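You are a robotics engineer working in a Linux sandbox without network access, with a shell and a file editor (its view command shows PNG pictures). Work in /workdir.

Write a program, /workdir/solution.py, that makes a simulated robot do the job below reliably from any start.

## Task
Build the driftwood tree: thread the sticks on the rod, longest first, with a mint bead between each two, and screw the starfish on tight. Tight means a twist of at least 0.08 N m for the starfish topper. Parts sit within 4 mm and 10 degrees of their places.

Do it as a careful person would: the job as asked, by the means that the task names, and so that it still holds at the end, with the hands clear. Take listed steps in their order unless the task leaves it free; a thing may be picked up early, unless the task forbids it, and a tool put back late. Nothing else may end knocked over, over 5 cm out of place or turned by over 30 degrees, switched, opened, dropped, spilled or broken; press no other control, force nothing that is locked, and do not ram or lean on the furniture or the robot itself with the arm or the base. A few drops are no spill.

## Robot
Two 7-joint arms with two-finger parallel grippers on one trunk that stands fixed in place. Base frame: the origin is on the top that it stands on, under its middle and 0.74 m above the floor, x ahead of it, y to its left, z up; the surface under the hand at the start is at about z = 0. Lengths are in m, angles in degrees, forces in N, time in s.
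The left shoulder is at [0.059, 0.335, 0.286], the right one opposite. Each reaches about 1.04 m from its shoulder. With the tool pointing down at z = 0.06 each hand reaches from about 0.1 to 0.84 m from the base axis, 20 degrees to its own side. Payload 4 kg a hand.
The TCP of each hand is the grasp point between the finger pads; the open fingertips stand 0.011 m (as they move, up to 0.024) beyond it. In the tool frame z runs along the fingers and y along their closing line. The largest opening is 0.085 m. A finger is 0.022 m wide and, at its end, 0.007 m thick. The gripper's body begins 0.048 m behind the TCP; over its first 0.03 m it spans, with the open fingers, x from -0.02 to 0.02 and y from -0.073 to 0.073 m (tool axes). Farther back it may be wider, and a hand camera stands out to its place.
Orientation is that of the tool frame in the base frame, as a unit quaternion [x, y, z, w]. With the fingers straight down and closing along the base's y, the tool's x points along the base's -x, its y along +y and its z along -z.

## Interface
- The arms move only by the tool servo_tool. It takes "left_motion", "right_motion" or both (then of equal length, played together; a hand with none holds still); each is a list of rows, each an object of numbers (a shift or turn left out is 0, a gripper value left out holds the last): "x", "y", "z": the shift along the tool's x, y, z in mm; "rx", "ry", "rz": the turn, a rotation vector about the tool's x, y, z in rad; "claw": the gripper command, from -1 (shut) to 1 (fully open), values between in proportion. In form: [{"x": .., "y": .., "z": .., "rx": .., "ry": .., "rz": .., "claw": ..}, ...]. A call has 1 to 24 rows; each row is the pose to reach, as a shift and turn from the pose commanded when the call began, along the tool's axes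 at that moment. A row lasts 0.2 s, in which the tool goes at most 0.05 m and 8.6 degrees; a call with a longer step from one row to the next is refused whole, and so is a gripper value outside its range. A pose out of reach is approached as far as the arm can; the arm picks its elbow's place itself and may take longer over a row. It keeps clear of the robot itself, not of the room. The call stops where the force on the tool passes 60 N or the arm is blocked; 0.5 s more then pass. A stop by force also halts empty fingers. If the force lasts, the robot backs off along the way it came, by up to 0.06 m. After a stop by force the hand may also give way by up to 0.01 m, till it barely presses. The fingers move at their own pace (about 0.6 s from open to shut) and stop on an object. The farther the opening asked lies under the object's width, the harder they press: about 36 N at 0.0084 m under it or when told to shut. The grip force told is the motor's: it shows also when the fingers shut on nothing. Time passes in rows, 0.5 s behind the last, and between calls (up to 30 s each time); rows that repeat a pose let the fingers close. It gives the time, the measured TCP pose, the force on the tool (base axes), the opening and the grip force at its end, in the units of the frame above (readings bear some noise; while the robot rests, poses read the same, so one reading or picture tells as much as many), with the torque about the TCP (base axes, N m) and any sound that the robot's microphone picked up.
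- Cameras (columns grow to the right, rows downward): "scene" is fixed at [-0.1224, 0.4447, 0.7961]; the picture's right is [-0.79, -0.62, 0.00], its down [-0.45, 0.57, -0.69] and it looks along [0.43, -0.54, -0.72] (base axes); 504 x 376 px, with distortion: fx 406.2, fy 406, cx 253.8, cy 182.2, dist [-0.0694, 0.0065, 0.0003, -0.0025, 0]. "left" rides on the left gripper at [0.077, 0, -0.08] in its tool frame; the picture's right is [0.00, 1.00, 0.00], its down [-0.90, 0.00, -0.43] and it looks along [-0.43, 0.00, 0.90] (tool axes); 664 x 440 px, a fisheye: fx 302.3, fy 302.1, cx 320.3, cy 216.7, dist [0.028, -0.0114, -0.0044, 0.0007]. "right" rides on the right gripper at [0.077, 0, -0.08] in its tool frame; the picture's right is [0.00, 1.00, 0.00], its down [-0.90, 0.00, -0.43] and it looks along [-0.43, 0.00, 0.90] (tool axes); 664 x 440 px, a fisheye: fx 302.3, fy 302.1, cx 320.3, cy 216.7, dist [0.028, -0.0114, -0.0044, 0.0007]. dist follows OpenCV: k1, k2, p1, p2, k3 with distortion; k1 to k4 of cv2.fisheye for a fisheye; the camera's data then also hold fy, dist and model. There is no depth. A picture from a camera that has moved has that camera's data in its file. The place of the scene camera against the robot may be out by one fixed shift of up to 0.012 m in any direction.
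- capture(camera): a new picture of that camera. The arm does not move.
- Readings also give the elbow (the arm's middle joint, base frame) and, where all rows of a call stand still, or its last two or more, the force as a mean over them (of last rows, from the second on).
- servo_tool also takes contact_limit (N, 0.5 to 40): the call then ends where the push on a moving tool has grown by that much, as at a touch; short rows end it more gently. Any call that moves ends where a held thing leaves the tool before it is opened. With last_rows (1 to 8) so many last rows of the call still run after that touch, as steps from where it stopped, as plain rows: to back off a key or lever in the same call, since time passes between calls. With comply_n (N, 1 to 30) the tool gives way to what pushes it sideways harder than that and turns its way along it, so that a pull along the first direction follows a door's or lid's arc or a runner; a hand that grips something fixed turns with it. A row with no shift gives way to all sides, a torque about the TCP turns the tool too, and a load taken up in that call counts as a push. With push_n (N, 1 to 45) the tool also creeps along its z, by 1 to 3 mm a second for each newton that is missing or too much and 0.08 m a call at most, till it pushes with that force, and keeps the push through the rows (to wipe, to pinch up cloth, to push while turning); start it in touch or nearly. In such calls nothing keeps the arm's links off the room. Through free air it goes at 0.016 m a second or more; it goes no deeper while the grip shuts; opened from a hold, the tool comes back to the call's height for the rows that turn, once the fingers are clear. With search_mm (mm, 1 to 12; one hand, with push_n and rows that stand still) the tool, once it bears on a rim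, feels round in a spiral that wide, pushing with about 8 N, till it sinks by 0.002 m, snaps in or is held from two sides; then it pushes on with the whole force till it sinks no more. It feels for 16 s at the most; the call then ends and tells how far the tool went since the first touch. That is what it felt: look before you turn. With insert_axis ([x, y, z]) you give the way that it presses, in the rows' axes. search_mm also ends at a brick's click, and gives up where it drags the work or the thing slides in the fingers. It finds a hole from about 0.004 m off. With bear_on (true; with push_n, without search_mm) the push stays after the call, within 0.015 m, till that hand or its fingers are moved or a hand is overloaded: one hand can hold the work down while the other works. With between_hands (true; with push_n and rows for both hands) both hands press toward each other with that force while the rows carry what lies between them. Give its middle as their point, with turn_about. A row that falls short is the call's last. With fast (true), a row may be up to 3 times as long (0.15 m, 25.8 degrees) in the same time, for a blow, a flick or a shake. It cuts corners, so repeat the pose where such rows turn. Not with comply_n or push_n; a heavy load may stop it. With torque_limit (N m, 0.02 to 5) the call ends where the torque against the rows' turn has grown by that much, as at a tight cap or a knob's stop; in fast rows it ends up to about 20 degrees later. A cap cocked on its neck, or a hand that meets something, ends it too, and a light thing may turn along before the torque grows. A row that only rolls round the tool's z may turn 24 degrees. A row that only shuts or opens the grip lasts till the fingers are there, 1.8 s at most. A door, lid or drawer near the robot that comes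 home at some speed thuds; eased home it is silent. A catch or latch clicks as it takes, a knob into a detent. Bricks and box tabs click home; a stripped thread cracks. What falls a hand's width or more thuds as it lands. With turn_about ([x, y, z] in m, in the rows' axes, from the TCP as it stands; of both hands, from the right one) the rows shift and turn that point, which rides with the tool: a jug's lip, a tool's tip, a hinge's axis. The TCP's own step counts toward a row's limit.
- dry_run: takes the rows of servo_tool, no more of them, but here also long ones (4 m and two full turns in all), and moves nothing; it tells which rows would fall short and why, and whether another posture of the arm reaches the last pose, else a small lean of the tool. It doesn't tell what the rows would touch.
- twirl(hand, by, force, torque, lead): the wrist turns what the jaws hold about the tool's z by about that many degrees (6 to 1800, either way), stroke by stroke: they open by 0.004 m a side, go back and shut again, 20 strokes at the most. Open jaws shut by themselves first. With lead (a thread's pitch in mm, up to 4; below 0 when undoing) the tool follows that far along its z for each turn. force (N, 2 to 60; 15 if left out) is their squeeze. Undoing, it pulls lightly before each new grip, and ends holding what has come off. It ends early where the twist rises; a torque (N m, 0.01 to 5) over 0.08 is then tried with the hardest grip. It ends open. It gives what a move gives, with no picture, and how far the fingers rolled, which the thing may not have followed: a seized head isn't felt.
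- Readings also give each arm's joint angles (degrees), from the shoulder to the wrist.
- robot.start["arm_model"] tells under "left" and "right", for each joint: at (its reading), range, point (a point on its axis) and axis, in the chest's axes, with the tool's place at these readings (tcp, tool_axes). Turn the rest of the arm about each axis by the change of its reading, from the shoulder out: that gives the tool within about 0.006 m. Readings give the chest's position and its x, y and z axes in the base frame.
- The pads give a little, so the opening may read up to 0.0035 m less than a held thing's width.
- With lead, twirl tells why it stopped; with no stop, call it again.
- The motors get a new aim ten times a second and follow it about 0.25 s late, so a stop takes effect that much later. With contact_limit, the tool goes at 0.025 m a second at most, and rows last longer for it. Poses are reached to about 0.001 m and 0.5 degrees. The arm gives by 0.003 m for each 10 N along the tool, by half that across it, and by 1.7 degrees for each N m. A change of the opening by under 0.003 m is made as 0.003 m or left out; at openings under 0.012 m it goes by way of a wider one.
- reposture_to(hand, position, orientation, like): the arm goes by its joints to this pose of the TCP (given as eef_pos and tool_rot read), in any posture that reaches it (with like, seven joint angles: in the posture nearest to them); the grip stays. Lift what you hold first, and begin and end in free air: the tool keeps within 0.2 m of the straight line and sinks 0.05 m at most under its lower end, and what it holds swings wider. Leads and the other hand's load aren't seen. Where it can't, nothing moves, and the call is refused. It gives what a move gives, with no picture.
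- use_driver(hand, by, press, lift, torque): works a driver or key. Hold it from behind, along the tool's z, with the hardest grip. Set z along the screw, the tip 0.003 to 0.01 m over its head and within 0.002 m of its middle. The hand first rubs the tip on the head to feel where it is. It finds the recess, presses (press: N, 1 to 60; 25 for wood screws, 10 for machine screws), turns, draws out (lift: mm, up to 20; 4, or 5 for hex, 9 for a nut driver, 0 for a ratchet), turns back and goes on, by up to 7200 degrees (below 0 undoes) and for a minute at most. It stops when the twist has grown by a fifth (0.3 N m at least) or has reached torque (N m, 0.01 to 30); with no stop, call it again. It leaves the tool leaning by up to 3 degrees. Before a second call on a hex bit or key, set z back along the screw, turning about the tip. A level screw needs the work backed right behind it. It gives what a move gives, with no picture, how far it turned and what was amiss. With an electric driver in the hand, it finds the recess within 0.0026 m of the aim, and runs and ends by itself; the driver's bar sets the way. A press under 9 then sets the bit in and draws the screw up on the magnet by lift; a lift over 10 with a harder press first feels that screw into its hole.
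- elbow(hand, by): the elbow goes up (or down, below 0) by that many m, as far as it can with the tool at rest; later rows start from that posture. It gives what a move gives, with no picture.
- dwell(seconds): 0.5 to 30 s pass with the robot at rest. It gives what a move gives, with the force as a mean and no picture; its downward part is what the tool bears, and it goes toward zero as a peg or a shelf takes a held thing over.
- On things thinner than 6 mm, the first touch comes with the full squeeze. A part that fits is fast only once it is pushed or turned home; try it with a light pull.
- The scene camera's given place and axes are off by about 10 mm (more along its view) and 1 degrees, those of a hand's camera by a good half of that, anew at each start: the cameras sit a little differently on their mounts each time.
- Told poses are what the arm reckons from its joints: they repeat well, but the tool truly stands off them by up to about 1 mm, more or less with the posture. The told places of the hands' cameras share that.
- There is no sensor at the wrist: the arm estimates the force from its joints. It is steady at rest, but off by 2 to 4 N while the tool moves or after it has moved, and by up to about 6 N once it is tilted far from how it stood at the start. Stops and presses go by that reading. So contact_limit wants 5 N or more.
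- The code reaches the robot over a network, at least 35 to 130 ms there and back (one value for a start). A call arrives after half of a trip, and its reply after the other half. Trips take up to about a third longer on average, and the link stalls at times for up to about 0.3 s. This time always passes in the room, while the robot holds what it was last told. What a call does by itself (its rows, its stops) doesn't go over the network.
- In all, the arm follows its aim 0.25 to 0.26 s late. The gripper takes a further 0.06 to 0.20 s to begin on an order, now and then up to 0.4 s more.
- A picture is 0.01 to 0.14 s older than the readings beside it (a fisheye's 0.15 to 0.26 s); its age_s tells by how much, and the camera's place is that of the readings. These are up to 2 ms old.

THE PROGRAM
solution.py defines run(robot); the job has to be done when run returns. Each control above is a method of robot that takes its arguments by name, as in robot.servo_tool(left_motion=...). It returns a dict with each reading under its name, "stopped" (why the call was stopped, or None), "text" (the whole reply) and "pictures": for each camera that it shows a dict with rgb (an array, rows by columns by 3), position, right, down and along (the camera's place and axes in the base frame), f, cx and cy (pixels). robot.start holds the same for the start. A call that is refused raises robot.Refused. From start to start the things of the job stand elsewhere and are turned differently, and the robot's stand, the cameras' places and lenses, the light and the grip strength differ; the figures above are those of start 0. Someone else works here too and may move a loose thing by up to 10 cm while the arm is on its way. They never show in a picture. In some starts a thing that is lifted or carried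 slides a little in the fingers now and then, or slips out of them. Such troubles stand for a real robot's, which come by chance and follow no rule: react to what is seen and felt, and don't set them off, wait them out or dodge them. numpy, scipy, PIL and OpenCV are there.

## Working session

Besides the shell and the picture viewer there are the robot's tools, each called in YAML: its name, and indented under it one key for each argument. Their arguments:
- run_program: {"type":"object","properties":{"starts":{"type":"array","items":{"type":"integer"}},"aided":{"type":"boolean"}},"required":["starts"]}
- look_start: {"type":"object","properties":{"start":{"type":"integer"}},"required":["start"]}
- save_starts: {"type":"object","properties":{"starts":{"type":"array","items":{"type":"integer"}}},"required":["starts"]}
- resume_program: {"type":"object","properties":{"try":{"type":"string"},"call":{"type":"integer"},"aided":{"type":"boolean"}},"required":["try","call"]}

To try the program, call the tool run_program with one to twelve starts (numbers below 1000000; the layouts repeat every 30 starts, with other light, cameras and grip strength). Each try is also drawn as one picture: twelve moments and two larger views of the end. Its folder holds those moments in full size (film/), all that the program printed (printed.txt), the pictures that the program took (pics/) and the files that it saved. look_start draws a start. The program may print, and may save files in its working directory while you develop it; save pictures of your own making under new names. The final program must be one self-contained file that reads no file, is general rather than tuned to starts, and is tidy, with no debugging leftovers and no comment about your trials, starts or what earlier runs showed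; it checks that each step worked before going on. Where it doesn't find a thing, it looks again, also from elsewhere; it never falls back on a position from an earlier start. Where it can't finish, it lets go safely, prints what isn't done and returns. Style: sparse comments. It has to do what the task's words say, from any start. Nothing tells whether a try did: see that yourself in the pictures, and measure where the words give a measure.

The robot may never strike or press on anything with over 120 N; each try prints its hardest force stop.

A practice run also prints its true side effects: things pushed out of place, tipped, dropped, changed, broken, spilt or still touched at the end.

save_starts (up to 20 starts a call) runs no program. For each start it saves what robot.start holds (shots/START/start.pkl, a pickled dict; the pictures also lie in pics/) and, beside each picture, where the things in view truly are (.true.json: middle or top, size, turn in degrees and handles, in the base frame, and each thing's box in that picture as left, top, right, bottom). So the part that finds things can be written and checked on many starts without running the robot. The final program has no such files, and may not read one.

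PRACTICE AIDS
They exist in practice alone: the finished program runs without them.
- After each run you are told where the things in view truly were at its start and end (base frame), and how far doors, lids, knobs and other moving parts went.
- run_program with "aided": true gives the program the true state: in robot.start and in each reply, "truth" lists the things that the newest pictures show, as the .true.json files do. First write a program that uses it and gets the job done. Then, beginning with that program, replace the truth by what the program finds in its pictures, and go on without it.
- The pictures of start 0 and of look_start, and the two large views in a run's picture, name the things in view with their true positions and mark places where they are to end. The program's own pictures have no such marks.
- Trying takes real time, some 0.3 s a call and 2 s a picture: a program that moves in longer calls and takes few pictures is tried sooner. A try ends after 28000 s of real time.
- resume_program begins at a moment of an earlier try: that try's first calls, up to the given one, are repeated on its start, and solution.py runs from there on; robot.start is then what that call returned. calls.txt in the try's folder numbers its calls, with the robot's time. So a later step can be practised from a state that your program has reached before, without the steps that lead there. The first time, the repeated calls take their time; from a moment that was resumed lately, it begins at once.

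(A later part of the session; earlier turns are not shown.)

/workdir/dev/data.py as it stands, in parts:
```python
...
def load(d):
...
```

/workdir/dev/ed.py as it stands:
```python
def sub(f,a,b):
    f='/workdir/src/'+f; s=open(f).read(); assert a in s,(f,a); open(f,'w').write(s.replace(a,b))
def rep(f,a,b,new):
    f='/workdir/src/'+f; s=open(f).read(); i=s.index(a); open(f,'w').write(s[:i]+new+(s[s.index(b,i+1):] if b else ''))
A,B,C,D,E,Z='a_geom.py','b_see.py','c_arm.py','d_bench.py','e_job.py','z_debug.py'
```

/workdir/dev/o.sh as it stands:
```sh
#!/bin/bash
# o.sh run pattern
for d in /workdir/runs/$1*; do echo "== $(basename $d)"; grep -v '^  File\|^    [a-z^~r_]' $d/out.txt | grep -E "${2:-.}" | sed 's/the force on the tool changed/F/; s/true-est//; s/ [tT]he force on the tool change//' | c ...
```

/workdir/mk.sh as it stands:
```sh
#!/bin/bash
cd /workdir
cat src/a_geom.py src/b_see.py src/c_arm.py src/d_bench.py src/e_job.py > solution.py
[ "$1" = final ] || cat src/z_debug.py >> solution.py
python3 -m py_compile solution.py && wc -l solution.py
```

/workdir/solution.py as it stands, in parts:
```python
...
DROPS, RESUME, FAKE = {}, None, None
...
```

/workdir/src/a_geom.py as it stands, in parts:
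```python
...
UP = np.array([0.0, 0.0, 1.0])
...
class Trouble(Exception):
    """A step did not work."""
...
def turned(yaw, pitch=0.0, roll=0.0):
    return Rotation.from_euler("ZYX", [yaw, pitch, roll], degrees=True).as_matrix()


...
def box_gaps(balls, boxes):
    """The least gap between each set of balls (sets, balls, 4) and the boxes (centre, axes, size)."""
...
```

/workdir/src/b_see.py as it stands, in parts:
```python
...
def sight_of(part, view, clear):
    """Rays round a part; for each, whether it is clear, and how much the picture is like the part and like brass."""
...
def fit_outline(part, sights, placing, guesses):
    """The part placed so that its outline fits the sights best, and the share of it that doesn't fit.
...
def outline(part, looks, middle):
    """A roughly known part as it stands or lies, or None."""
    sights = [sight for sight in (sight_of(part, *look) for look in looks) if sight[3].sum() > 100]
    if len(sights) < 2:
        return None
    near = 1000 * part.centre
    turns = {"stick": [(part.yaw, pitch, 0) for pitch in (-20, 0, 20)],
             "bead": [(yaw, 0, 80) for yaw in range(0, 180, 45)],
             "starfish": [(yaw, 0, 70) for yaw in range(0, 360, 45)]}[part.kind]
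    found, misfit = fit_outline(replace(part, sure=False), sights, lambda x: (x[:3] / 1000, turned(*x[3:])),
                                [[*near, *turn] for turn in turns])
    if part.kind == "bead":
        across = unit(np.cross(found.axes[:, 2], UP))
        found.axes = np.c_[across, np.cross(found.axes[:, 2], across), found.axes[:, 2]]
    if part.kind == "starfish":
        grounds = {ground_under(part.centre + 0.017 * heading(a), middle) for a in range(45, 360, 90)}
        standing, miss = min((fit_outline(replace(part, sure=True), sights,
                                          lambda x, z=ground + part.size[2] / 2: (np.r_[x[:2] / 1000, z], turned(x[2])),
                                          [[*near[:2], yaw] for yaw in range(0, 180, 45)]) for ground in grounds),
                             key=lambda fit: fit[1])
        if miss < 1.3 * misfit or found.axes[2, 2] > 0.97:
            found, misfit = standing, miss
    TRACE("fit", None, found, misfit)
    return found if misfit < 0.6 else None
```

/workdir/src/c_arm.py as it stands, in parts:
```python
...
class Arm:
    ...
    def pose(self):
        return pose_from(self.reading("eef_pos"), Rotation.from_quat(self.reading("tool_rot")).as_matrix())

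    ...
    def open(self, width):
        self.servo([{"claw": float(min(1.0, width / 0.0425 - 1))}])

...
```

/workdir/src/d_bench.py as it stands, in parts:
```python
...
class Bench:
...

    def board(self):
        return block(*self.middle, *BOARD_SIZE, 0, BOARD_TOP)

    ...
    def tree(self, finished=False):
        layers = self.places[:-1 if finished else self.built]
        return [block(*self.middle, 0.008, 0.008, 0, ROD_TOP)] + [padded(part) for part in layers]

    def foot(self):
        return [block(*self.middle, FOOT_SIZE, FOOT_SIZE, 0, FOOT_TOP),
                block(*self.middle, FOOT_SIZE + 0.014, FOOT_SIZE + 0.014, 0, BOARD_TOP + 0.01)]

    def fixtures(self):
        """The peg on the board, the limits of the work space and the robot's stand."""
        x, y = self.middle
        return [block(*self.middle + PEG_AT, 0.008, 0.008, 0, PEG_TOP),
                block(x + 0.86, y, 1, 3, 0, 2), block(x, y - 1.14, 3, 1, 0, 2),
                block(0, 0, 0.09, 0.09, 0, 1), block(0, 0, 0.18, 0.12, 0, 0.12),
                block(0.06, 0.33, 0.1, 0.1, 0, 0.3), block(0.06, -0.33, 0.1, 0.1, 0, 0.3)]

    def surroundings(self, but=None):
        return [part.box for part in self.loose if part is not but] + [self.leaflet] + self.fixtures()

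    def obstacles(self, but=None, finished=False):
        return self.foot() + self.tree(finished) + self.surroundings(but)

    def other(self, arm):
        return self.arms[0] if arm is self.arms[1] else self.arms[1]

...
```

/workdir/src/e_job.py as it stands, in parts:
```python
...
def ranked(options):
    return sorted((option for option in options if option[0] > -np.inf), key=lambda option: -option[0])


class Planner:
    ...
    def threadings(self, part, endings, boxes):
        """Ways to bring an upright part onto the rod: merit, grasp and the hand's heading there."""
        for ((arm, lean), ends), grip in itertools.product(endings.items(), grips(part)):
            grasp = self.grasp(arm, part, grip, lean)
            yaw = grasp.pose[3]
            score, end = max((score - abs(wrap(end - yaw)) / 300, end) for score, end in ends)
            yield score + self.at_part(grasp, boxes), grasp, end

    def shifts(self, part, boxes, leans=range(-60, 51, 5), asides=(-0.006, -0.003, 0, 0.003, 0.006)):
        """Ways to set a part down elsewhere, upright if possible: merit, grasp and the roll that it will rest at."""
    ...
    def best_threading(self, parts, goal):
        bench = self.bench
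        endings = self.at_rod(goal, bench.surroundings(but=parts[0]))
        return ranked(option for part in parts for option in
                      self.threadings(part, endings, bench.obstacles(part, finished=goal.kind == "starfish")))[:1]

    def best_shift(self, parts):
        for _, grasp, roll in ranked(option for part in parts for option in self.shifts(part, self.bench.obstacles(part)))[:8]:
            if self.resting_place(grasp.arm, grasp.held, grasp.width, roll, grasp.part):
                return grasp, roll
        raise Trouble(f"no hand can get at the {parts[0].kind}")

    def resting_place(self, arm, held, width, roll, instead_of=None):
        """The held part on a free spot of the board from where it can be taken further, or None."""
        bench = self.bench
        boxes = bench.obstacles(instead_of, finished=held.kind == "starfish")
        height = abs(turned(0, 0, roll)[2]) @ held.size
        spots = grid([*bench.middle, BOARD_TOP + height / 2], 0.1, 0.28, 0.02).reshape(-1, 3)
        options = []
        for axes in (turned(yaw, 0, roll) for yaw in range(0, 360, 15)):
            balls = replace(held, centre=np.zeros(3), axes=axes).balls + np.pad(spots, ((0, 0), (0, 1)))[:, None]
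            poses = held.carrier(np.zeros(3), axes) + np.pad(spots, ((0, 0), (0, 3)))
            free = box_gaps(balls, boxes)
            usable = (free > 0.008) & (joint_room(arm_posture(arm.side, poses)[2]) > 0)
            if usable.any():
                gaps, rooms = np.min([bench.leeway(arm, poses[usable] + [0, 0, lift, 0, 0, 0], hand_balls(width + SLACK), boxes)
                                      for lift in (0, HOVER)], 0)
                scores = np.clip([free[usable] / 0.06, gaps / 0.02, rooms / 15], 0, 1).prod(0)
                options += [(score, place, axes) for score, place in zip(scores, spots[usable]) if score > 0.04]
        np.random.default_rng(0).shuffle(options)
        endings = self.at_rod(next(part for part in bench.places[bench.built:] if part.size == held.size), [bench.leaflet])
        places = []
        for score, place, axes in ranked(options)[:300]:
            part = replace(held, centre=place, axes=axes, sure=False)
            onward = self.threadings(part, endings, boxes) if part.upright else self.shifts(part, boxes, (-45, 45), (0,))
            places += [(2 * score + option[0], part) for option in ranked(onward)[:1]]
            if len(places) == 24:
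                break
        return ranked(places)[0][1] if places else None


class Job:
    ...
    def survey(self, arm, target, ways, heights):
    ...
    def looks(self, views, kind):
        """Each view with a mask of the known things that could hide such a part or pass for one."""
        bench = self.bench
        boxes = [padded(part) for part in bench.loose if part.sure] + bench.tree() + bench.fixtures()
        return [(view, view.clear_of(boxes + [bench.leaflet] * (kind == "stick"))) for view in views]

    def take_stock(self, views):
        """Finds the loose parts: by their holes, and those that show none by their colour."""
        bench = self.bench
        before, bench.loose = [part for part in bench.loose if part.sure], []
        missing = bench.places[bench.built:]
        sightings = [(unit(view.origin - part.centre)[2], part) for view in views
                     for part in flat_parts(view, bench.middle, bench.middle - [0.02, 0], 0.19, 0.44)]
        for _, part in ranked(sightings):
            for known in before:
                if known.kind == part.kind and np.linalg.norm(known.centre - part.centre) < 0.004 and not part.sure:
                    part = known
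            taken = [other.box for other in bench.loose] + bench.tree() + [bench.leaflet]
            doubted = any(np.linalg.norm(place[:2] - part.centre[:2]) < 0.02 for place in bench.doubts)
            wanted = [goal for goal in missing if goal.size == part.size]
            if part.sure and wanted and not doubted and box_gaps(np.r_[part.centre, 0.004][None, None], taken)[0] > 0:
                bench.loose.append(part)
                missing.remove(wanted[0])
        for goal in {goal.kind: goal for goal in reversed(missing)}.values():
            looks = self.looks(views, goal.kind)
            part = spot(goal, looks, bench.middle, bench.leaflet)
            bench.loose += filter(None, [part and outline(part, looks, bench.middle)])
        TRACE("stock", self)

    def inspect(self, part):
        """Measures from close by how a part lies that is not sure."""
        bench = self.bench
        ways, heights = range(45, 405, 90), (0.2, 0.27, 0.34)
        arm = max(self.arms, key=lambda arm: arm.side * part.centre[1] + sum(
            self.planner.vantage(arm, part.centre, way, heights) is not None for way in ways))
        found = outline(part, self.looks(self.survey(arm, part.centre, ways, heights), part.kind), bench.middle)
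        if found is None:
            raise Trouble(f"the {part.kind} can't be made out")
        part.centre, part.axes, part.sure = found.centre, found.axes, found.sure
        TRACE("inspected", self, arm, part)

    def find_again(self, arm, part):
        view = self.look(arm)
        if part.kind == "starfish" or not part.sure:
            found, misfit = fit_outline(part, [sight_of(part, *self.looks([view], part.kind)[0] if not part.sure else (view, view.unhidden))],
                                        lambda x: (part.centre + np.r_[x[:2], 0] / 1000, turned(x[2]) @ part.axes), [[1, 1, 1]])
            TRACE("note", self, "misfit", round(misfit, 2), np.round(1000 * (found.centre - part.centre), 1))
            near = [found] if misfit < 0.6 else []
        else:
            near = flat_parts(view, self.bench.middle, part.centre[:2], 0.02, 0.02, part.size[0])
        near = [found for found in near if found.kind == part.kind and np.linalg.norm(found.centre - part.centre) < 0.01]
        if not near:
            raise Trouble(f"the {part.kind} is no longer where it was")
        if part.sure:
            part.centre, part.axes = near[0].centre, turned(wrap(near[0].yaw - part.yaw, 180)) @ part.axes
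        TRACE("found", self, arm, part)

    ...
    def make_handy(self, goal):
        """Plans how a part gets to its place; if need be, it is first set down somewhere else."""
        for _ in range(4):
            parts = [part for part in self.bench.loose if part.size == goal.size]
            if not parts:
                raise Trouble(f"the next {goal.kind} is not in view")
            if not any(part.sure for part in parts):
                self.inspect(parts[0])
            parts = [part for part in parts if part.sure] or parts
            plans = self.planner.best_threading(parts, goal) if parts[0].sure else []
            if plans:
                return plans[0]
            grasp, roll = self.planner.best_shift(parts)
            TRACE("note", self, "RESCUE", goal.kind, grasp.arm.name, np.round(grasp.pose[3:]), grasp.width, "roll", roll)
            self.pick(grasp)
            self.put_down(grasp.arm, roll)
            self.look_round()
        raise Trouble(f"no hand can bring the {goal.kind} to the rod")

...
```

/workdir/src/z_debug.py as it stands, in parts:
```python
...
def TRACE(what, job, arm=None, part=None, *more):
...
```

```bash
cd /workdir/dev; cat > e5.py <<'EOF'
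from ed import *
sub(B,'''    """A roughly known part as it stands or lies, or None."""''','''    """A roughly known part as it stands or lies, and the share of it that doesn't fit."""''')
sub(B,'''    if len(sights) < 2:
        return None
''','''    if len(sights) < 2:
        return part, np.inf
''')
sub(B,"    return found if misfit < 0.6 else None\n","    return found, misfit\n")
sub(E,'''            doubted = any(np.linalg.norm(place[:2] - part.centre[:2]) < 0.02 for place in bench.doubts)
''','')
sub(E,"wanted and not doubted and","wanted and not bench.doubted(part) and")
sub(E,'''            bench.loose += filter(None, [part and outline(part, looks, bench.middle)])
''','''            if part:
                part, misfit = outline(part, looks, bench.middle)
                bench.loose.append(replace(part, sure=part.sure and misfit < 0.35 and not bench.doubted(part)))
''')
sub(E,'''        found = outline(part, self.looks(self.survey(arm, part.centre, ways, heights), part.kind), bench.middle)
        if found is None:''','''        views = self.survey(arm, part.centre, ways, heights)
        found, misfit = outline(part, self.looks(views, part.kind), bench.middle)
        if misfit > 0.8:''')
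sub(E,'''            found, misfit = fit_outline(part, [sight_of(part, *self.looks([view], part.kind)[0] if not part.sure else (view, view.unhidden))],
                                        lambda x: (part.centre + np.r_[x[:2], 0] / 1000, turned(x[2]) @ part.axes), [[1, 1, 1]])''',
'''            look = (view, view.unhidden) if part.sure else self.looks([view], part.kind)[0]
            found, misfit = fit_outline(part, [sight_of(part, *look)], guesses=[[1, 1, 1]], placing=lambda x: (
                part.centre + np.r_[x[:2], 0] / 1000, turned(x[2]) @ part.axes))''')
sub(E,"[found] if misfit < 0.6 else []","[found] if misfit < 0.8 else []")
sub(D,'''    def board(self):''','''    def doubted(self, part):
        return any(np.linalg.norm(place[:2] - part.centre[:2]) < 0.02 for place in self.doubts)

    def board(self):''')
sub(E,'''            if self.resting_place(grasp.arm, grasp.held, grasp.width, roll, grasp.part):
                return grasp, roll
        raise Trouble(f"no hand can get at the {parts[0].kind}")
''','''            if self.resting_place(grasp.arm, grasp.held, grasp.width, roll, grasp.part):
                return grasp, roll
        return None

    def blockers(self, part):
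        """The loose parts without any one of which a hand could get at this one."""
        return [other for other in self.bench.loose if other is not part and np.linalg.norm(other.centre - part.centre) < 0.12
                and ranked(self.shifts(part, self.bench.obstacles(part, other), range(-45, 46, 15), (0,)))]
''')
sub(E,'''            grasp, roll = self.planner.best_shift(parts)
''','''            shift = self.planner.best_shift(parts) or self.planner.best_shift(self.planner.blockers(parts[0]))
            if shift is None:
                break
            grasp, roll = shift
''')
sub(D,'''    def surroundings(self, but=None):
        return [part.box for part in self.loose if part is not but] + [self.leaflet] + self.fixtures()

    def obstacles(self, but=None, finished=False):
        return self.foot() + self.tree(finished) + self.surroundings(but)''','''    def surroundings(self, *but):
        return [part.box for part in self.loose if part not in but] + [self.leaflet] + self.fixtures()

    def obstacles(self, *but, finished=False):
        return self.foot() + self.tree(finished) + self.surroundings(*but)''')
sub(E,"bench.surroundings(but=parts[0])","bench.surroundings(parts[0])")
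sub(E,'''        boxes = bench.obstacles(instead_of, finished=held.kind == "starfish")
''','''        boxes, later = (bench.obstacles(instead_of, finished=finished) for finished in (False, held.kind == "starfish"))
        hand_rooms = [(part.centre + 0.1 * UP, turned(part.yaw), (0.06, 0.16 if part.kind == "stick" else 0.06, 0.14))
                      for part in bench.loose if part is not instead_of]
''')
sub(E,"free = box_gaps(balls, boxes)","free = box_gaps(balls, later + hand_rooms)")
sub(E,"self.threadings(part, endings, boxes) if part.upright","self.threadings(part, endings, later) if part.upright")
sub(E,'TRACE("note", self, "RESCUE", goal.kind,','TRACE("note", self, "RESCUE", grasp.part.kind, grasp.part.size[0],')
sub(E,'np.round(grasp.pose[3:]), grasp.width, "roll"','np.round(grasp.pose[3:]), round(grasp.width, 3), "roll"')
EOF
python3 e5.py; export OMP_NUM_THREADS=1 OPENBLAS_NUM_THREADS=1; echo 2 5 9 11 13 15 16 18 20 21 22 23 25 27 28 29 | timeout 500 xargs -P 2 -n 4 python3 p2.py 2>&1 | sort -n
```

```text
    ^^^^^^
    g,roll=P.best_shift(parts); q=P.resting_place(g.arm,g.held,g.width,roll,g.part); b.loose.remove(g.part); b.loose.append(q)
  File "/workdir/dev/p2.py", line 19, in <module>
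Traceback (most recent call last):
TypeError: cannot unpack non-iterable NoneType object
2 [0.27 0.08] [R11 r w54 [177.  -0.   0.] roll0-> [ 100. -100.] [180.  -0.   0.] 5s] [R6 r w25 [-87. -20.   0.] roll0-> [100. 280.] [-105.  -20.    0.] 2s] 6:l255/26>260(6.0) 11:r270/0>270(6.3) 9.5
5 [0.27 0.03] [R11 r w54 [-87.  -0.   0.] roll0-> [ 100. -100.] [180.  -0.   0.] 5s] 11:r270/0>270(6.3) 7.5
9 [ 0.27 -0.02] [R11 r w54 [176.  -0.   0.] roll0-> [ 100. -100.] [-180.   -0.    0.] 5s] 11:r270/0>270(6.3) 7.4
11 [ 0.27 -0.07] [R11 r w16 [97. 10.  0.] roll0-> [100. -80.] [-150.   10.    0.] 5s] 11:r210/0>270(6.0) 7.5
13 [ 0.27 -0.02] [R0 l w25 [87. 15.  0.] roll0-> [-20. 260.] [150.  15.   0.] 2s] 0:r150/36>278(4.8) 11:r158/0>270(4.4) 4.6
15 [0.27 0.03] [R2 l w25 [111.  -0.   0.] roll0-> [-100. -140.] [-180.   -0.    0.] 2s] 2:l180/36>246(5.4) [R6 r w25 [-125.   -0.    0.] roll0-> [-20. 260.] [-0. -0.  0.] 2s] 6:l180/26>260(6.0) 11:r279/0>270(6.2) 6.7
16 [0.27 0.08] [R6 r w25 [-87. -20.   0.] roll0-> [100. 280.] [-105.  -20.    0.] 2s] 6:l255/26>260(6.0) 11:l226/0>90(5.1) 4.6
18 [0.27 0.03] [R11 l w34 [136.  -0.   0.] roll0-> [100.  40.] [177. -37. -47.] 5s] 11:l119/0>90(6.1) 8.3
25 [0.27 0.03] [R11 r w16 [-91.  -0.   0.] roll0-> [100. -80.] [-165.   -0.    0.] 4s] [R6 r w25 [-121.   -5.    0.] roll0-> [ 20. 280.] [-135.   -5.    0.] 2s] 6:l225/26>260(6.1) 11:r195/0>270(6.0) 8.8
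27 [0.37 0.13] [R11 r w16 [-101.   -5.    0.] roll0-> [-100.  -80.] [-15.  -5.  -0.] 4s] 11:r345/0>270(6.0) 6.8
28 [0.27 0.03] [R11 r w16 [176.  -0.   0.] roll0-> [100. -80.] [-165.   -0.    0.] 4s] 11:r195/0>270(6.0) 6.8
29 [0.27 0.08] [R6 r w25 [-87. -20.   0.] roll0-> [100. 280.] [-105.  -20.    0.] 2s] 6:l255/26>260(6.0) 11:r256/0>270(6.2) 4.3
```

```bash
cd /workdir/dev; cat > e5.py <<'EOF'
from ed import *
rep(E,'    def best_shift','    def blockers','''    def best_shift(self, parts):
        unlike = {}
        for _, grasp, roll in ranked(option for part in parts for option in self.shifts(part, self.bench.obstacles(part))):
            unlike.setdefault((grasp.arm, roll, *np.round(grasp.pose[3:] / 20)), (grasp, roll))
        for grasp, roll in list(unlike.values())[:40]:
            if self.resting_place(grasp.arm, grasp.held, grasp.width, roll, grasp.part):
                return grasp, roll
        return None

''')
sub(E,"ways, heights = range(45, 405, 90), (0.2, 0.27, 0.34)","ways, heights = np.arange(45, 405, 90) + 20 * self.rounds, (0.2, 0.27, 0.34)")
EOF
python3 e5.py; export OMP_NUM_THREADS=1 OPENBLAS_NUM_THREADS=1; echo 20 21 22 23 | timeout 500 xargs -P 2 -n 2 python3 p2.py 2>&1 | sort -n; sed -n '/def resting_place/,/^class Job/p' ../src/e_job.py
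```

```text
20 [0.32 0.03] [R11 r w34 [143.  14. -16.] roll0-> [100.  80.] [-150.  -33.  -41.] 6s] 11:l149/0>90(6.0) 9.0
21 [0.27 0.03] [R11 r w16 [-75.  -5.   0.] roll0-> [100. -80.] [-150.   -5.    0.] 4s] 11:r210/0>270(6.0) 7.0
22 [0.32 0.08] [R11 r w16 [-106.   -0.    0.] roll0-> [100. -80.] [-165.   -0.    0.] 4s] [R6 r w25 [-81.  -0.   0.] roll0-> [-100.  220.] [-135.   -0.    0.] 2s] 6:l225/36>260(6.0) 11:r195/0>270(6.0) 9.2
23 [0.27 0.08] [R6 r w25 [-87. -20.   0.] roll0-> [100. 280.] [-105.  -20.    0.] 2s] 6:l255/26>260(6.0) 11:r244/0>270(6.1) 4.4
    def resting_place(self, arm, held, width, roll, instead_of=None):
        """The held part on a free spot of the board from where it can be taken further, or None."""
        bench = self.bench
        boxes, later = (bench.obstacles(instead_of, finished=finished) for finished in (False, held.kind == "starfish"))
        hand_rooms = [(part.centre + 0.1 * UP, turned(part.yaw), (0.06, 0.16 if part.kind == "stick" else 0.06, 0.14))
                      for part in bench.loose if part is not instead_of]
        height = abs(turned(0, 0, roll)[2]) @ held.size
        spots = grid([*bench.middle, BOARD_TOP + height / 2], 0.1, 0.28, 0.02).reshape(-1, 3)
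        options = []
        for axes in (turned(yaw, 0, roll) for yaw in range(0, 360, 15)):
            balls = replace(held, centre=np.zeros(3), axes=axes).balls + np.pad(spots, ((0, 0), (0, 1)))[:, None]
            poses = held.carrier(np.zeros(3), axes) + np.pad(spots, ((0, 0), (0, 3)))
            free = box_gaps(balls, later + hand_rooms)
            usable = (free > 0.008) & (joint_room(arm_posture(arm.side, poses)[2]) > 0)
            if usable.any():
                gaps, rooms = np.min([bench.leeway(arm, poses[usable] + [0, 0, lift, 0, 0, 0], hand_balls(width + SLACK), boxes)
                                      for lift in (0, HOVER)], 0)
                scores = np.clip([free[usable] / 0.06, gaps / 0.02, rooms / 15], 0, 1).prod(0)
                options += [(score, place, axes) for score, place in zip(scores, spots[usable]) if score > 0.04]
        np.random.default_rng(0).shuffle(options)
        endings = self.at_rod(next(part for part in bench.places[bench.built:] if part.size == held.size), [bench.leaflet])
        places = []
        for score, place, axes in ranked(options)[:300]:
            part = replace(held, centre=place, axes=axes, sure=False)
            onward = self.threadings(part, endings, later) if part.upright else self.shifts(part, boxes, (-45, 45), (0,))
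            places += [(2 * score + option[0], part) for option in ranked(onward)[:1]]
            if len(places) == 24:
                break
        return ranked(places)[0][1] if places else None


class Job:
```

```bash
cd /workdir; ./mk.sh; cat > dev/drops.txt <<'EOF'

def FAKE(job):
    rng = np.random.default_rng(int(1e4 * job.link.state["left_eef_pos"][0]))
    for k in rng.choice(11, 4, replace=False):
        DROPS[int(k)] = [int(rng.choice([0, 0, 0, 1, 2, 3])), float(rng.uniform(0.05, 0.8)), rng.random() < 0.5]
    if rng.random() < 0.7: DROPS[11] = [0, float(rng.uniform(0.05, 0.5)), True]
    print(DROPS)
EOF
cat dev/drops.txt >> solution.py
```

```text
1533 solution.py
```

run_program:
  starts: [73,82,87,88]
  aided: true

```text
start 73: the program ran to its end; ended at 1403 s after 652 calls; force stops 0; side effects: none; picture: runs/022_start73/film.png
truly, at the start (base frame, m): driftwood stick middle [0.251, 0.151, 0.019], turned 87.0 degrees; mint barrel bead middle [0.297, -0.22, 0.02], turned -71.0 degrees; driftwood stick middle [0.187, -0.235, 0.019], turned -92.0 degrees; mint barrel bead middle [0.308, -0.26, 0.02], turned -90.0 degrees; driftwood stick middle [0.359, 0.185, 0.019], turned -93.0 degrees; mint barrel bead middle [0.308, -0.315, 0.02], turned -90.0 degrees; driftwood stick middle [0.183, 0.18, 0.019], turned -87.0 degrees; mint barrel bead middle [0.361, -0.212, 0.02], turned 39.0 degrees; driftwood stick middle [0.248, -0.255, 0.019], turned -86.0 degrees; mint barrel bead middle [0.363, -0.29, 0.02], turned -90.0 degrees; driftwood stick middle [0.301, 0.13, 0.019], turned -93.0 degrees; starfish topper middle [0.332, -0.163, 0.044], turned -22.0 degrees; driftwood tree leaflet middle [0.514, -0.051, 0.133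], turned -90.0 degrees; slate tree foot middle [0.268, -0.02, 0.115], turned -90.0 degrees; driftwood project board middle [0.268, -0.02, 0.011], turned -90.0 degrees
truly, at the end (base frame, m): driftwood stick middle [0.267, -0.02, 0.059], turned -84.0 degrees; mint barrel bead middle [0.267, -0.021, 0.16], turned -83.0 degrees; driftwood stick middle [0.266, -0.02, 0.087], turned -116.0 degrees; mint barrel bead middle [0.267, -0.02, 0.073], turned -75.0 degrees; driftwood stick middle [0.267, -0.02, 0.116], turned 109.0 degrees; mint barrel bead middle [0.267, -0.02, 0.102], turned -88.0 degrees; driftwood stick middle [0.267, -0.02, 0.145], turned -101.0 degrees; mint barrel bead middle [0.267, -0.02, 0.131], turned 58.0 degrees; driftwood stick middle [0.267, -0.02, 0.174], turned -64.0 degrees; mint barrel bead middle [0.267, -0.02, 0.189], turned -133.0 degrees; driftwood stick middle [0.267, -0.02, 0.203], turned -95.0 degrees; starfish topper middle [0.267, -0.02, 0.242], turned 17.0 degrees
  #649 tight 2068.123311572331 2.176653438300008
The tree is built and the starfish is tight.

start 82: the program ran to its end; ended at 1446 s after 695 calls; force stops 0; side effects: none; picture: runs/022_start82/film.png
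truly, at the start (base frame, m): driftwood stick middle [0.293, 0.295, 0.019], turned -88.0 degrees; mint barrel bead middle [0.342, -0.094, 0.02], turned 120.0 degrees; driftwood stick middle [0.237, -0.135, 0.019], turned -92.0 degrees; mint barrel bead middle [0.351, -0.175, 0.02], turned -122.0 degrees; driftwood stick middle [0.409, 0.285, 0.019], turned -93.0 degrees; mint barrel bead middle [0.34, -0.226, 0.02], turned 169.0 degrees; driftwood stick middle [0.24, 0.262, 0.019], turned -81.0 degrees; mint barrel bead middle [0.413, -0.13, 0.02], turned -90.0 degrees; driftwood stick middle [0.298, -0.155, 0.019], turned -86.0 degrees; mint barrel bead middle [0.413, -0.19, 0.02], turned -90.0 degrees; driftwood stick middle [0.351, 0.23, 0.019], turned -93.0 degrees; starfish topper middle [0.412, -0.009, 0.044], turned -106.0 degrees; driftwood tree leaflet middle [0.561, 0.112, 0.133], turned -90.0 degrees; slate tree foot middle [0.318, 0.08, 0.115], turned -90.0 degrees; driftwood project board middle [0.318, 0.08, 0.011], turned -90.0 degrees
truly, at the end (base frame, m): driftwood stick middle [0.317, 0.08, 0.059], turned -85.0 degrees; mint barrel bead middle [0.318, 0.079, 0.16], turned 104.0 degrees; driftwood stick middle [0.317, 0.079, 0.087], turned -83.0 degrees; mint barrel bead middle [0.318, 0.079, 0.131], turned -123.0 degrees; driftwood stick middle [0.319, 0.08, 0.116], turned 110.0 degrees; mint barrel bead middle [0.318, 0.08, 0.189], turned 81.0 degrees; driftwood stick middle [0.318, 0.08, 0.145], turned -101.0 degrees; driftwood stick middle [0.317, 0.08, 0.174], turned -64.0 degrees; driftwood stick middle [0.317, 0.08, 0.203], turned -97.0 degrees; starfish topper middle [0.318, 0.08, 0.242], turned -153.0 degrees
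  #692 tight 2052.719559867569 6.809391571376352
The tree is built and the starfish is tight.

start 87: the program ran to its end; ended at 872 s after 390 calls; force stops 0; side effects: none; picture: runs/022_start87/film.png
truly, at the start (base frame, m): driftwood stick middle [0.343, 0.345, 0.019], turned -88.0 degrees; mint barrel bead middle [0.399, -0.053, 0.02], turned -69.0 degrees; driftwood stick middle [0.287, -0.085, 0.019], turned -92.0 degrees; mint barrel bead middle [0.408, -0.11, 0.02], turned -90.0 degrees; driftwood stick middle [0.459, 0.335, 0.019], turned -93.0 degrees; mint barrel bead middle [0.408, -0.165, 0.02], turned -90.0 degrees; driftwood stick middle [0.283, 0.33, 0.019], turned -87.0 degrees; mint barrel bead middle [0.463, -0.08, 0.02], turned -90.0 degrees; driftwood stick middle [0.348, -0.105, 0.019], turned -86.0 degrees; mint barrel bead middle [0.463, -0.14, 0.02], turned -90.0 degrees; driftwood stick middle [0.401, 0.28, 0.019], turned -93.0 degrees; starfish topper middle [0.377, 0.013, 0.044], turned 79.0 degrees; slate tree foot middle [0.368, 0.13, 0.115], turned -90.0 degrees; driftwood tree leaflet middle [0.625, 0.15, 0.133], turned -88.0 degrees; driftwood project board middle [0.368, 0.13, 0.011], turned -90.0 degrees
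truly, at the end (base frame, m): driftwood stick middle [0.367, 0.13, 0.059], turned -84.0 degrees; mint barrel bead middle [0.368, 0.13, 0.16], turned -69.0 degrees; driftwood stick middle [0.367, 0.13, 0.087], turned -116.0 degrees; mint barrel bead middle [0.368, 0.13, 0.102], turned -94.0 degrees; driftwood stick middle [0.368, 0.131, 0.116], turned -71.0 degrees; mint barrel bead middle [0.368, 0.13, 0.131], turned -91.0 degrees; driftwood stick middle [0.368, 0.131, 0.145], turned -100.0 degrees; mint barrel bead middle [0.367, 0.13, 0.073], turned -82.0 degrees; driftwood stick middle [0.368, 0.13, 0.174], turned -63.0 degrees; mint barrel bead middle [0.368, 0.13, 0.189], turned -95.0 degrees; driftwood stick middle [0.367, 0.13, 0.203], turned -97.0 degrees; starfish topper middle [0.368, 0.13, 0.242], turned -153.0 degrees
  #387 tight 2053.3756410809665 6.695186162720489
The tree is built and the starfish is tight.

start 88: the program ran to its end; ended at 531 s after 261 calls; force stops 0; side effects: none; picture: runs/022_start88/film.png
truly, at the start (base frame, m): driftwood stick middle [0.243, 0.245, 0.019], turned -88.0 degrees; mint barrel bead middle [0.326, -0.137, 0.02], turned 75.0 degrees; driftwood stick middle [0.187, -0.185, 0.019], turned -92.0 degrees; mint barrel bead middle [0.308, -0.21, 0.02], turned -90.0 degrees; driftwood stick middle [0.359, 0.235, 0.019], turned -93.0 degrees; mint barrel bead middle [0.308, -0.265, 0.02], turned -90.0 degrees; driftwood stick middle [0.183, 0.23, 0.019], turned -87.0 degrees; mint barrel bead middle [0.363, -0.18, 0.02], turned -90.0 degrees; driftwood stick middle [0.248, -0.205, 0.019], turned -86.0 degrees; mint barrel bead middle [0.363, -0.24, 0.02], turned -90.0 degrees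; driftwood stick middle [0.301, 0.18, 0.019], turned -93.0 degrees; starfish topper middle [0.283, -0.08, 0.044], turned 176.0 degrees; driftwood tree leaflet middle [0.518, 0.003, 0.133], turned -88.0 degrees; slate tree foot middle [0.268, 0.03, 0.115], turned -90.0 degrees; driftwood project board middle [0.268, 0.03, 0.011], turned -90.0 degrees
truly, at the end (base frame, m): driftwood stick middle [0.268, 0.029, 0.059], turned -82.0 degrees; mint barrel bead middle [0.326, -0.137, 0.02], turned 75.0 degrees; driftwood stick middle [0.225, -0.182, 0.019], turned -87.0 degrees; mint barrel bead middle [0.268, 0.03, 0.073], turned -93.0 degrees; driftwood stick middle [0.359, 0.235, 0.019], turned -93.0 degrees; mint barrel bead middle [0.308, -0.265, 0.02], turned -90.0 degrees; driftwood stick middle [0.183, 0.23, 0.019], turned -87.0 degrees; mint barrel bead middle [0.363, -0.18, 0.02], turned -90.0 degrees; driftwood stick middle [0.251, -0.205, 0.019], turned -93.0 degrees; mint barrel bead middle [0.363, -0.24, 0.02], turned -90.0 degrees; driftwood stick middle [0.301, 0.18, 0.019], turned -93.0 degrees; starfish topper middle [0.368, -0.048, 0.044], turned -149.0 degrees; driftwood tree leaflet middle [0.518, 0.003, 0.133], turned -88.0 degrees; slate tree foot middle [0.268, 0.03, 0.115], turned -90.0 degrees; driftwood project board middle [0.268, 0.03, 0.011], turned -90.0 degrees
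  #260 TROUBLE the right hand was stopped: stopped in row 2 (right hand): the arm was blocked (upper arm on something outside); the commanded pose is 
Not done: 9 of 11 sticks and beads, and the starfish, because the right hand was stopped: stopped in row 2 (right hand): the arm was blocked (upper ar
```

```bash
cd /workdir; dev/o.sh 022 '^\{|DROP|rim|sunk|TROUBLE|RESCUE|heard|inspected|put' 170 | grep -v "FAKE"
```

```text
== 022_start73
{5: [0, 0.4889975236053537, False], 9: [0, 0.6164266819709752, True], 7: [0, 0.3826351642616271, False], 10: [2, 0.3377045602772248, False], 11: [0, 0.3437159530309812, T
  #26 RESCUE stick 0.19 left [88. 15.  0.] 0.025 roll 0
  #38 put:  [0.9 0.8 0.2] yaw -1 tilt 0
  #166 DROP ['bring_to_rod', 'travel', 'follow']
  #232 TROUBLE the bead is not between the fingers
  #252 RESCUE bead 0.022 left [75.  5.  0.] 0.022 roll 0
  #265 put:  [1.4 1.4 2. ] yaw - tilt 2
  #299 DROP ['bring_to_rod', 'travel', 'follow']
  #337 TROUBLE the right hand was stopped: stopped in row 22 (right hand): the arm was blocked (upper arm on something outside); the commanded pose is now the measured on
  #338 TROUBLE the right hand was stopped: stopped in row 3 (right hand): the arm was blocked (upper arm on something outside); the commanded pose is now the measured one
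  #339 TROUBLE the right hand was stopped: stopped in row 3 (right hand): the arm was blocked (upper arm on something outside); the commanded pose is now the measured one
  #353 TROUBLE the right hand was stopped: stopped in row 6 (right hand): the arm was blocked (upper arm on something outside); the commanded pose is now the measured one
  #354 TROUBLE the right hand was stopped: stopped in row 2 (right hand): the arm was blocked (upper arm on something outside); the commanded pose is now the measured one
  #375 RESCUE stick 0.09 left [106.  -0.   0.] 0.025 roll 0
  #388 put:  [-0.5  0.9  0.5] yaw -1 tilt 0
  #442 DROP ['bring_to_rod', 'travel', 'follow']
  #497 DROP ['<genexpr>', 'line', 'follow']
  #520 DROP ['bring_to_rod', 'travel', 'follow']
  #541 RESCUE starfish 0.054 right [105.   5.   0.] 0.054 roll 0
  #554 put:  [-1.3 -1.1 -0.4] yaw 0 tilt 0
  #595 rim 0.2 sunk 0.1 
  #599 sunk 3.1 
== 022_start82
{0: [1, 0.3170430323297286, True], 2: [0, 0.14354332330619968, False], 8: [3, 0.08478273966118562, False], 4: [3, 0.10418433924901434, False], 11: [0, 0.12098531751854942
  #26 RESCUE starfish 0.054 right [-105.   -0.    0.] 0.016 roll 0
  #39 put:  [-2.2 -1.1  0. ] yaw 6 tilt 1
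  #75 DROP ['<genexpr>', 'line', 'follow']
  #98 TROUBLE the bead slipped out of the fingers
  #152 DROP ['bring_to_rod', 'travel', 'follow']
  #226 DROP ['<genexpr>', 'line', 'follow']
  #235 TROUBLE the stick slipped out of the fingers
  #255 RESCUE starfish 0.054 right [-139.    5.    0.] 0.054 roll 0
  #267 put:  [-1.7 -1.5 -0.4] yaw 0 tilt 1
  #290 RESCUE stick 0.14 right [137.  -0.   0.] 0.025 roll 0
  #302 put:  [-2.4 -0.   0.4] yaw 2 tilt 179
  #353 TROUBLE the bead is not between the fingers
  #391 RESCUE stick 0.115 right [-80.  -0.   0.] 0.025 roll 0
  #403 put:  [0.5 0.5 0.2] yaw -1 tilt 0
  #454 TROUBLE the bead is not between the fingers
  #506 DROP ['<genexpr>', 'line', 'follow']
  #526 inspected:  [ 1.4  0.4 -3.6] yaw - tilt 0
  #526 RESCUE bead 0.022 right [-132.   15.    0.] 0.022 roll 0
  #537 put:  [-2.8  1.3 -2.5] yaw - tilt 25
  #607 DROP ['bring_to_rod', 'travel', 'follow']
  #646 rim 0.2 sunk 3.1 
== 022_start87
{6: [1, 0.3261153063890849, True], 8: [3, 0.6774935124439863, True], 1: [0, 0.09039661866871125, False], 3: [2, 0.08759277123333885, True]}
  #27 RESCUE starfish 0.054 right [-100.   -5.   -0.] 0.016 roll 0
  #40 put:  [-0.3  0.3 -0. ] yaw 0 tilt 1
  #95 DROP ['bring_to_rod', 'travel', 'follow']
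  #172 DROP ['<genexpr>', 'line', 'follow']
  #235 DROP ['<genexpr>', 'line', 'follow']
  #279 DROP ['<genexpr>', 'line', 'follow']
  #341 rim -0.5 sunk 3.0 
== 022_start88
{7: [3, 0.3255048528977799, False], 6: [1, 0.4342127920516276, True], 9: [0, 0.25836884934492893, True], 4: [2, 0.30732499060455715, True], 11: [0, 0.49654058749296454, T
  #27 RESCUE starfish 0.054 right [175.  -0.   0.] 0.016 roll 0
  #40 put:  [-0.9 -0.1  0.3] yaw 1 tilt 1
  #109 TROUBLE the stick slipped out of the fingers
  #143 inspected:  [-1.3 -0.8 -2.2] yaw 2 tilt 180
  #143 RESCUE stick 0.165 right [-89.  25.  -0.] 0.025 roll 0
  #149 TROUBLE the stick is not between the fingers
  #183 inspected:  [-1.3 -0.6 -3. ] yaw 2 tilt 180
  #183 RESCUE stick 0.165 right [-89.  25.   0.] 0.025 roll 0
  #186 TROUBLE the stick is no longer where it was
  #218 inspected:  [-88.5  81.6  35.5] yaw 8 tilt 0
  #218 TROUBLE no hand can bring the stick to the rod
  #251 inspected:  [-0.7  1.1 -0.5] yaw 2 tilt 180
  #251 RESCUE stick 0.165 right [-89.  20.  -0.] 0.025 roll 0
  #257 TROUBLE the stick is not between the fingers
  #258 TROUBLE the right hand was stopped: stopped in row 8 (right hand): the arm was blocked (upper arm on something outside); the commanded pose is now the measured one
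  #259 TROUBLE the right hand was stopped: stopped in row 2 (right hand): the arm was blocked (upper arm on something outside); the commanded pose is now the measured one
  #260 TROUBLE the right hand was stopped: stopped in row 2 (right hand): the arm was blocked (upper arm on something outside); the commanded pose is now the measured one
```

```bash
cd /workdir; python3 dev/lg.py runs/022_start73 322 356 J | grep -v captu | cut -c1-200; python3 dev/lg.py runs/022_start88 252 261 J | grep -v captu | cut -c1-200; python3 - <<'EOF'
import pickle
for d,ns in (('73',(336,337,338,353)),('88',(257,258,259))):
    for l in pickle.load(open(f'/workdir/runs/022_start{d}/log.pkl','rb')):
        if l['n'] in ns and 'right_elbow' in l: print(d,l['n'],l['right_elbow'])
EOF
```

```text
322 servo pick/travel/follow r t701.4 n20 [ 303.2 -226.8  108.4] [135  40   0] w36.5 F[0.9, 0.5, 1.7] J[-38  47 -47 117   2  55 -54] 
324 servo <genexpr>/line/follow r t704.6 n7 [ 303.4 -227.3   58.5] [135  40   0] w36.5 F[-0.8, 1.0, 1.1] J[-34  53 -43 117   6  48 -53] 
325 servo <genexpr>/line/follow r t706.1 n4 [ 304.1 -227.    43.5] [135  40   0] w36.5 F[-1.3, 0.9, 0.1] J[-34  55 -41 117   6  47 -53] 
326 servo <genexpr>/line/follow r t707.5 n4 [ 302.8 -227.5   38.6] [135  40   0] w36.5 F[-0.5, 1.0, 2.4] J[-34  55 -41 118   6  46 -53] 
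328 servo bring_to_rod/pick/shut r t709.5 n2 [ 302.7 -227.5   38.7] [135  40   0] w22.0 F[-0.8, 1.6, 1.3] J[-34  56 -42 118   8  45 -54] 
329 servo pick/line/follow r t711.1 n5 [ 302.8 -227.   108.5] [135  40   0] w22.0 F[-0.8, 1.1, 0.7] J[-37  47 -47 117   2  55 -54] 
330 servo bring_to_rod/travel/follow r t714.6 n14 [274.8 -27.3 265.9] [135  40   0] w21.5 F[-0.2, 0.5, 1.0] J[-17  31 -60 106 -16  62 -77] 
331 servo <genexpr>/line/follow r t716.4 n6 [273.5 -27.6 250.5] [135  40   0] w21.5 F[-0.7, 2.5, 1.8] J[-16  32 -59 107 -15  60 -76] 
332 servo <genexpr>/line/follow r t720.0 n15 [273.9 -27.1 228.9] [135  40   0] w21.5 F[0.4, 2.6, 1.6] J[-14  34 -57 109 -14  57 -76] 
333 servo <genexpr>/line/follow r t722.3 n6 [274.4 -27.  186.9] [135  40   0] w21.5 F[0.4, 1.8, 2.6] J[-12  38 -54 112 -12  50 -74] 
334 servo <genexpr>/line/follow r t725.7 n17 [274.2 -26.9 177.9] [135  40   0] w21.5 F[0.8, 2.5, 1.9] J[-12  40 -55 112 -10  49 -75] stopped in row 14 (right hand): the force on the tool changed by as
335 servo add_layer/let_go/open r t726.7 n1 [274.2 -26.9 177.8] [135  40   0] w35.7 F[0.9, 2.0, 0.6] J[-12  40 -55 112 -10  49 -75] 
336 servo add_layer/line/follow r t727.9 n3 [273.5 -28.7 264.2] [135  40   0] w35.7 F[-2.0, 1.0, 0.0] J[-17  31 -60 106 -15  62 -78] 
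337 servo park/travel/follow r t733.7 n23 [ 372.4 -434.8  259.3] [-101    3    0] w35.7 F[1.5, -2.3, 0.7] J[ -73   46 -102  108   46   88   41] stopped in row 22 (right hand): the arm was blocked (upp
338 servo park/travel/follow r t735.5 n3 [ 376.6 -447.9  260.7] [-97   2   0] w35.7 F[-1.2, -0.3, -0.1] J[ -76   45 -102  107   46   87   49] stopped in row 3 (right hand): the arm was blocked (upper 
339 servo park/travel/follow r t737.4 n3 [ 377.5 -457.7  261.9] [-94   1   0] w35.7 F[0.2, 0.4, 2.9] J[ -77   44 -100  106   45   86   55] stopped in row 3 (right hand): the arm was blocked (upper arm
340 servo survey/travel/follow l t739.6 n8 [227.3 229.  318.8] [ 90 -20   0] w85.3 F[2.4, 0.2, -0.3] J[-11 -19  -6 122 -22  79 100] hardest press of base, trunk or arm so far: 66 N stops so far: 3
341 servo look_round/survey/open l t740.5 n1 [227.6 229.2 318.7] [ 90 -20   0] w85.3 F[2.4, 0.0, -0.2] J[-11 -19  -6 122 -22  79 100] hardest press of base, trunk or arm so far: 66 N stops so far: 3
343 servo survey/travel/follow l t742.9 n5 [334.6 139.2 318.3] [ 90 -20   0] w85.3 F[0.8, 1.1, 1.2] J[ -4  -1 -20 109 -22  67  82] hardest press of base, trunk or arm so far: 66 N stops so far: 3
344 servo look_round/survey/open l t743.7 n1 [334.5 139.3 318.4] [ 90 -20   0] w85.3 F[0.7, 0.9, 1.3] J[ -4  -1 -20 109 -22  67  82] hardest press of base, trunk or arm so far: 66 N stops so far: 3
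346 servo survey/travel/follow l t746.0 n5 [353.3 248.7 310.6] [106 -35   0] w85.3 F[1.5, -1.0, 2.0] J[-20  -2   0 119 -37  71 110] hardest press of base, trunk or arm so far: 66 N stops so far: 3
347 servo look_round/survey/open l t746.9 n1 [353.3 248.4 310.8] [105 -35   0] w85.3 F[1.4, -0.8, 2.0] J[-20  -2   0 119 -37  71 110] hardest press of base, trunk or arm so far: 66 N stops so far: 3
349 servo park/travel/follow l t749.5 n7 [381.3 429.8 260.2] [90  0  0] w85.3 F[0.8, -1.2, 1.0] J[-17   7   0 108   0  65 108] hardest press of base, trunk or arm so far: 66 N stops so far: 3
350 servo survey/travel/follow r t751.8 n8 [ 228.  -241.3  318. ] [-90 -20   0] w35.7 F[0.4, 1.6, 1.3] J[ -90   41 -135  122   15   74   38] hardest press of base, trunk or arm so far: 66 N stops so f
351 servo look_round/survey/open r t753.0 n1 [ 228.2 -241.2  318.1] [-90 -20   0] w85.3 F[0.4, 1.7, 1.3] J[ -90   41 -135  122   15   74   38] hardest press of base, trunk or arm so far: 66 N stops so
353 servo survey/travel/follow r t755.4 n7 [ 293.5 -278.5  312. ] [-110  -29    0] w85.3 F[-0.2, 1.4, 1.2] J[ -97   46 -127  122   20   65   34] stopped in row 6 (right hand): the arm was blocked (upp
354 servo park/travel/follow r t757.1 n7 [ 300.5 -295.7  308.6] [-108  -27    0] w85.3 F[-0.9, 1.6, 0.1] J[ -99   44 -123  120   19   67   40] stopped in row 2 (right hand): the arm was blocked (upper
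355 servo park/travel/follow r t759.2 n7 [ 379.9 -470.3  259.6] [-90   0   0] w85.3 F[0.6, 0.0, 1.3] J[-79  44 -98 105  44  86  63] hardest press of base, trunk or arm so far: 66 N stops so far: 5
356 repos survey/clear_for/park r t764.3 n0 [ 379.6 -470.2  259.4] [-90   0   0] w85.3 F[-0.3, -0.2, -0.6] J[-25   9  -1 106   0  65 114] hardest press of base, trunk or arm so far: 66 N stops so far:
252 servo make_handy/pick/open r t516.4 n1 [ 205.7 -182.6  157.4] [-135   10    0] w39.6 F[1.3, -1.1, 0.5] J[-14  28 -79 130  29  58 -39] 
253 servo pick/travel/follow r t518.7 n9 [ 224.3 -180.6  109.1] [-88  20   0] w39.6 F[-1.8, -0.6, 0.2] J[  9  44 -71 129  48  69 -22] 
255 servo <genexpr>/line/follow r t521.9 n7 [ 223.5 -180.7   59. ] [-89  20   0] w39.6 F[0.2, 0.2, -0.9] J[ 15  50 -63 132  56  63 -30] 
256 servo <genexpr>/line/follow r t523.4 n4 [ 224.3 -180.5   49.7] [-89  20   0] w39.6 F[-0.1, 0.7, 1.4] J[ 16  51 -62 132  58  63 -31] stopped in row 4 (right hand): the force on the tool changed by 
257 servo pick/line/follow r t524.8 n4 [ 223.  -180.6  109.6] [-89  20   0] w39.6 F[-0.1, 1.0, -0.9] J[ 10  44 -71 129  48  69 -23] 
258 servo park/travel/follow r t527.6 n10 [ 328.  -335.8  212. ] [-89   7   0] w39.6 F[-0.3, 0.2, 1.1] J[ -58   42 -103  123   46   80   26] stopped in row 8 (right hand): the arm was blocked (upper a
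259 servo park/travel/follow r t528.5 n4 [ 334.6 -345.6  220.1] [-88   7   0] w39.6 F[-1.1, 0.8, 0.8] J[ -60   43 -104  121   47   82   29] stopped in row 2 (right hand): the arm was blocked (upper ar
260 servo park/travel/follow r t529.4 n4 [ 337.  -345.1  223.4] [-88   7   1] w39.6 F[-0.4, 1.1, 0.3] J[ -60   43 -105  121   47   82   30] stopped in row 2 (right hand): the arm was blocked (upper ar
261 servo park/travel/follow r t531.0 n4 [ 339.3 -346.   226.2] [-87   7   1] w39.6 F[-0.1, 0.3, -0.7] J[ -61   40 -103  120   45   80   34] stopped in row 2 (right hand): the arm was blocked (upper a
73 336 [0.2601, -0.3999, 0.6499]
73 337 [0.133, -0.617, 0.5851]
73 338 [0.121, -0.6169, 0.5879]
73 353 [0.006, -0.627, 0.5799]
88 257 [0.3431, -0.2899, 0.595]
88 258 [0.1981, -0.5721, 0.6021]
88 259 [0.191, -0.581, 0.5972]
```

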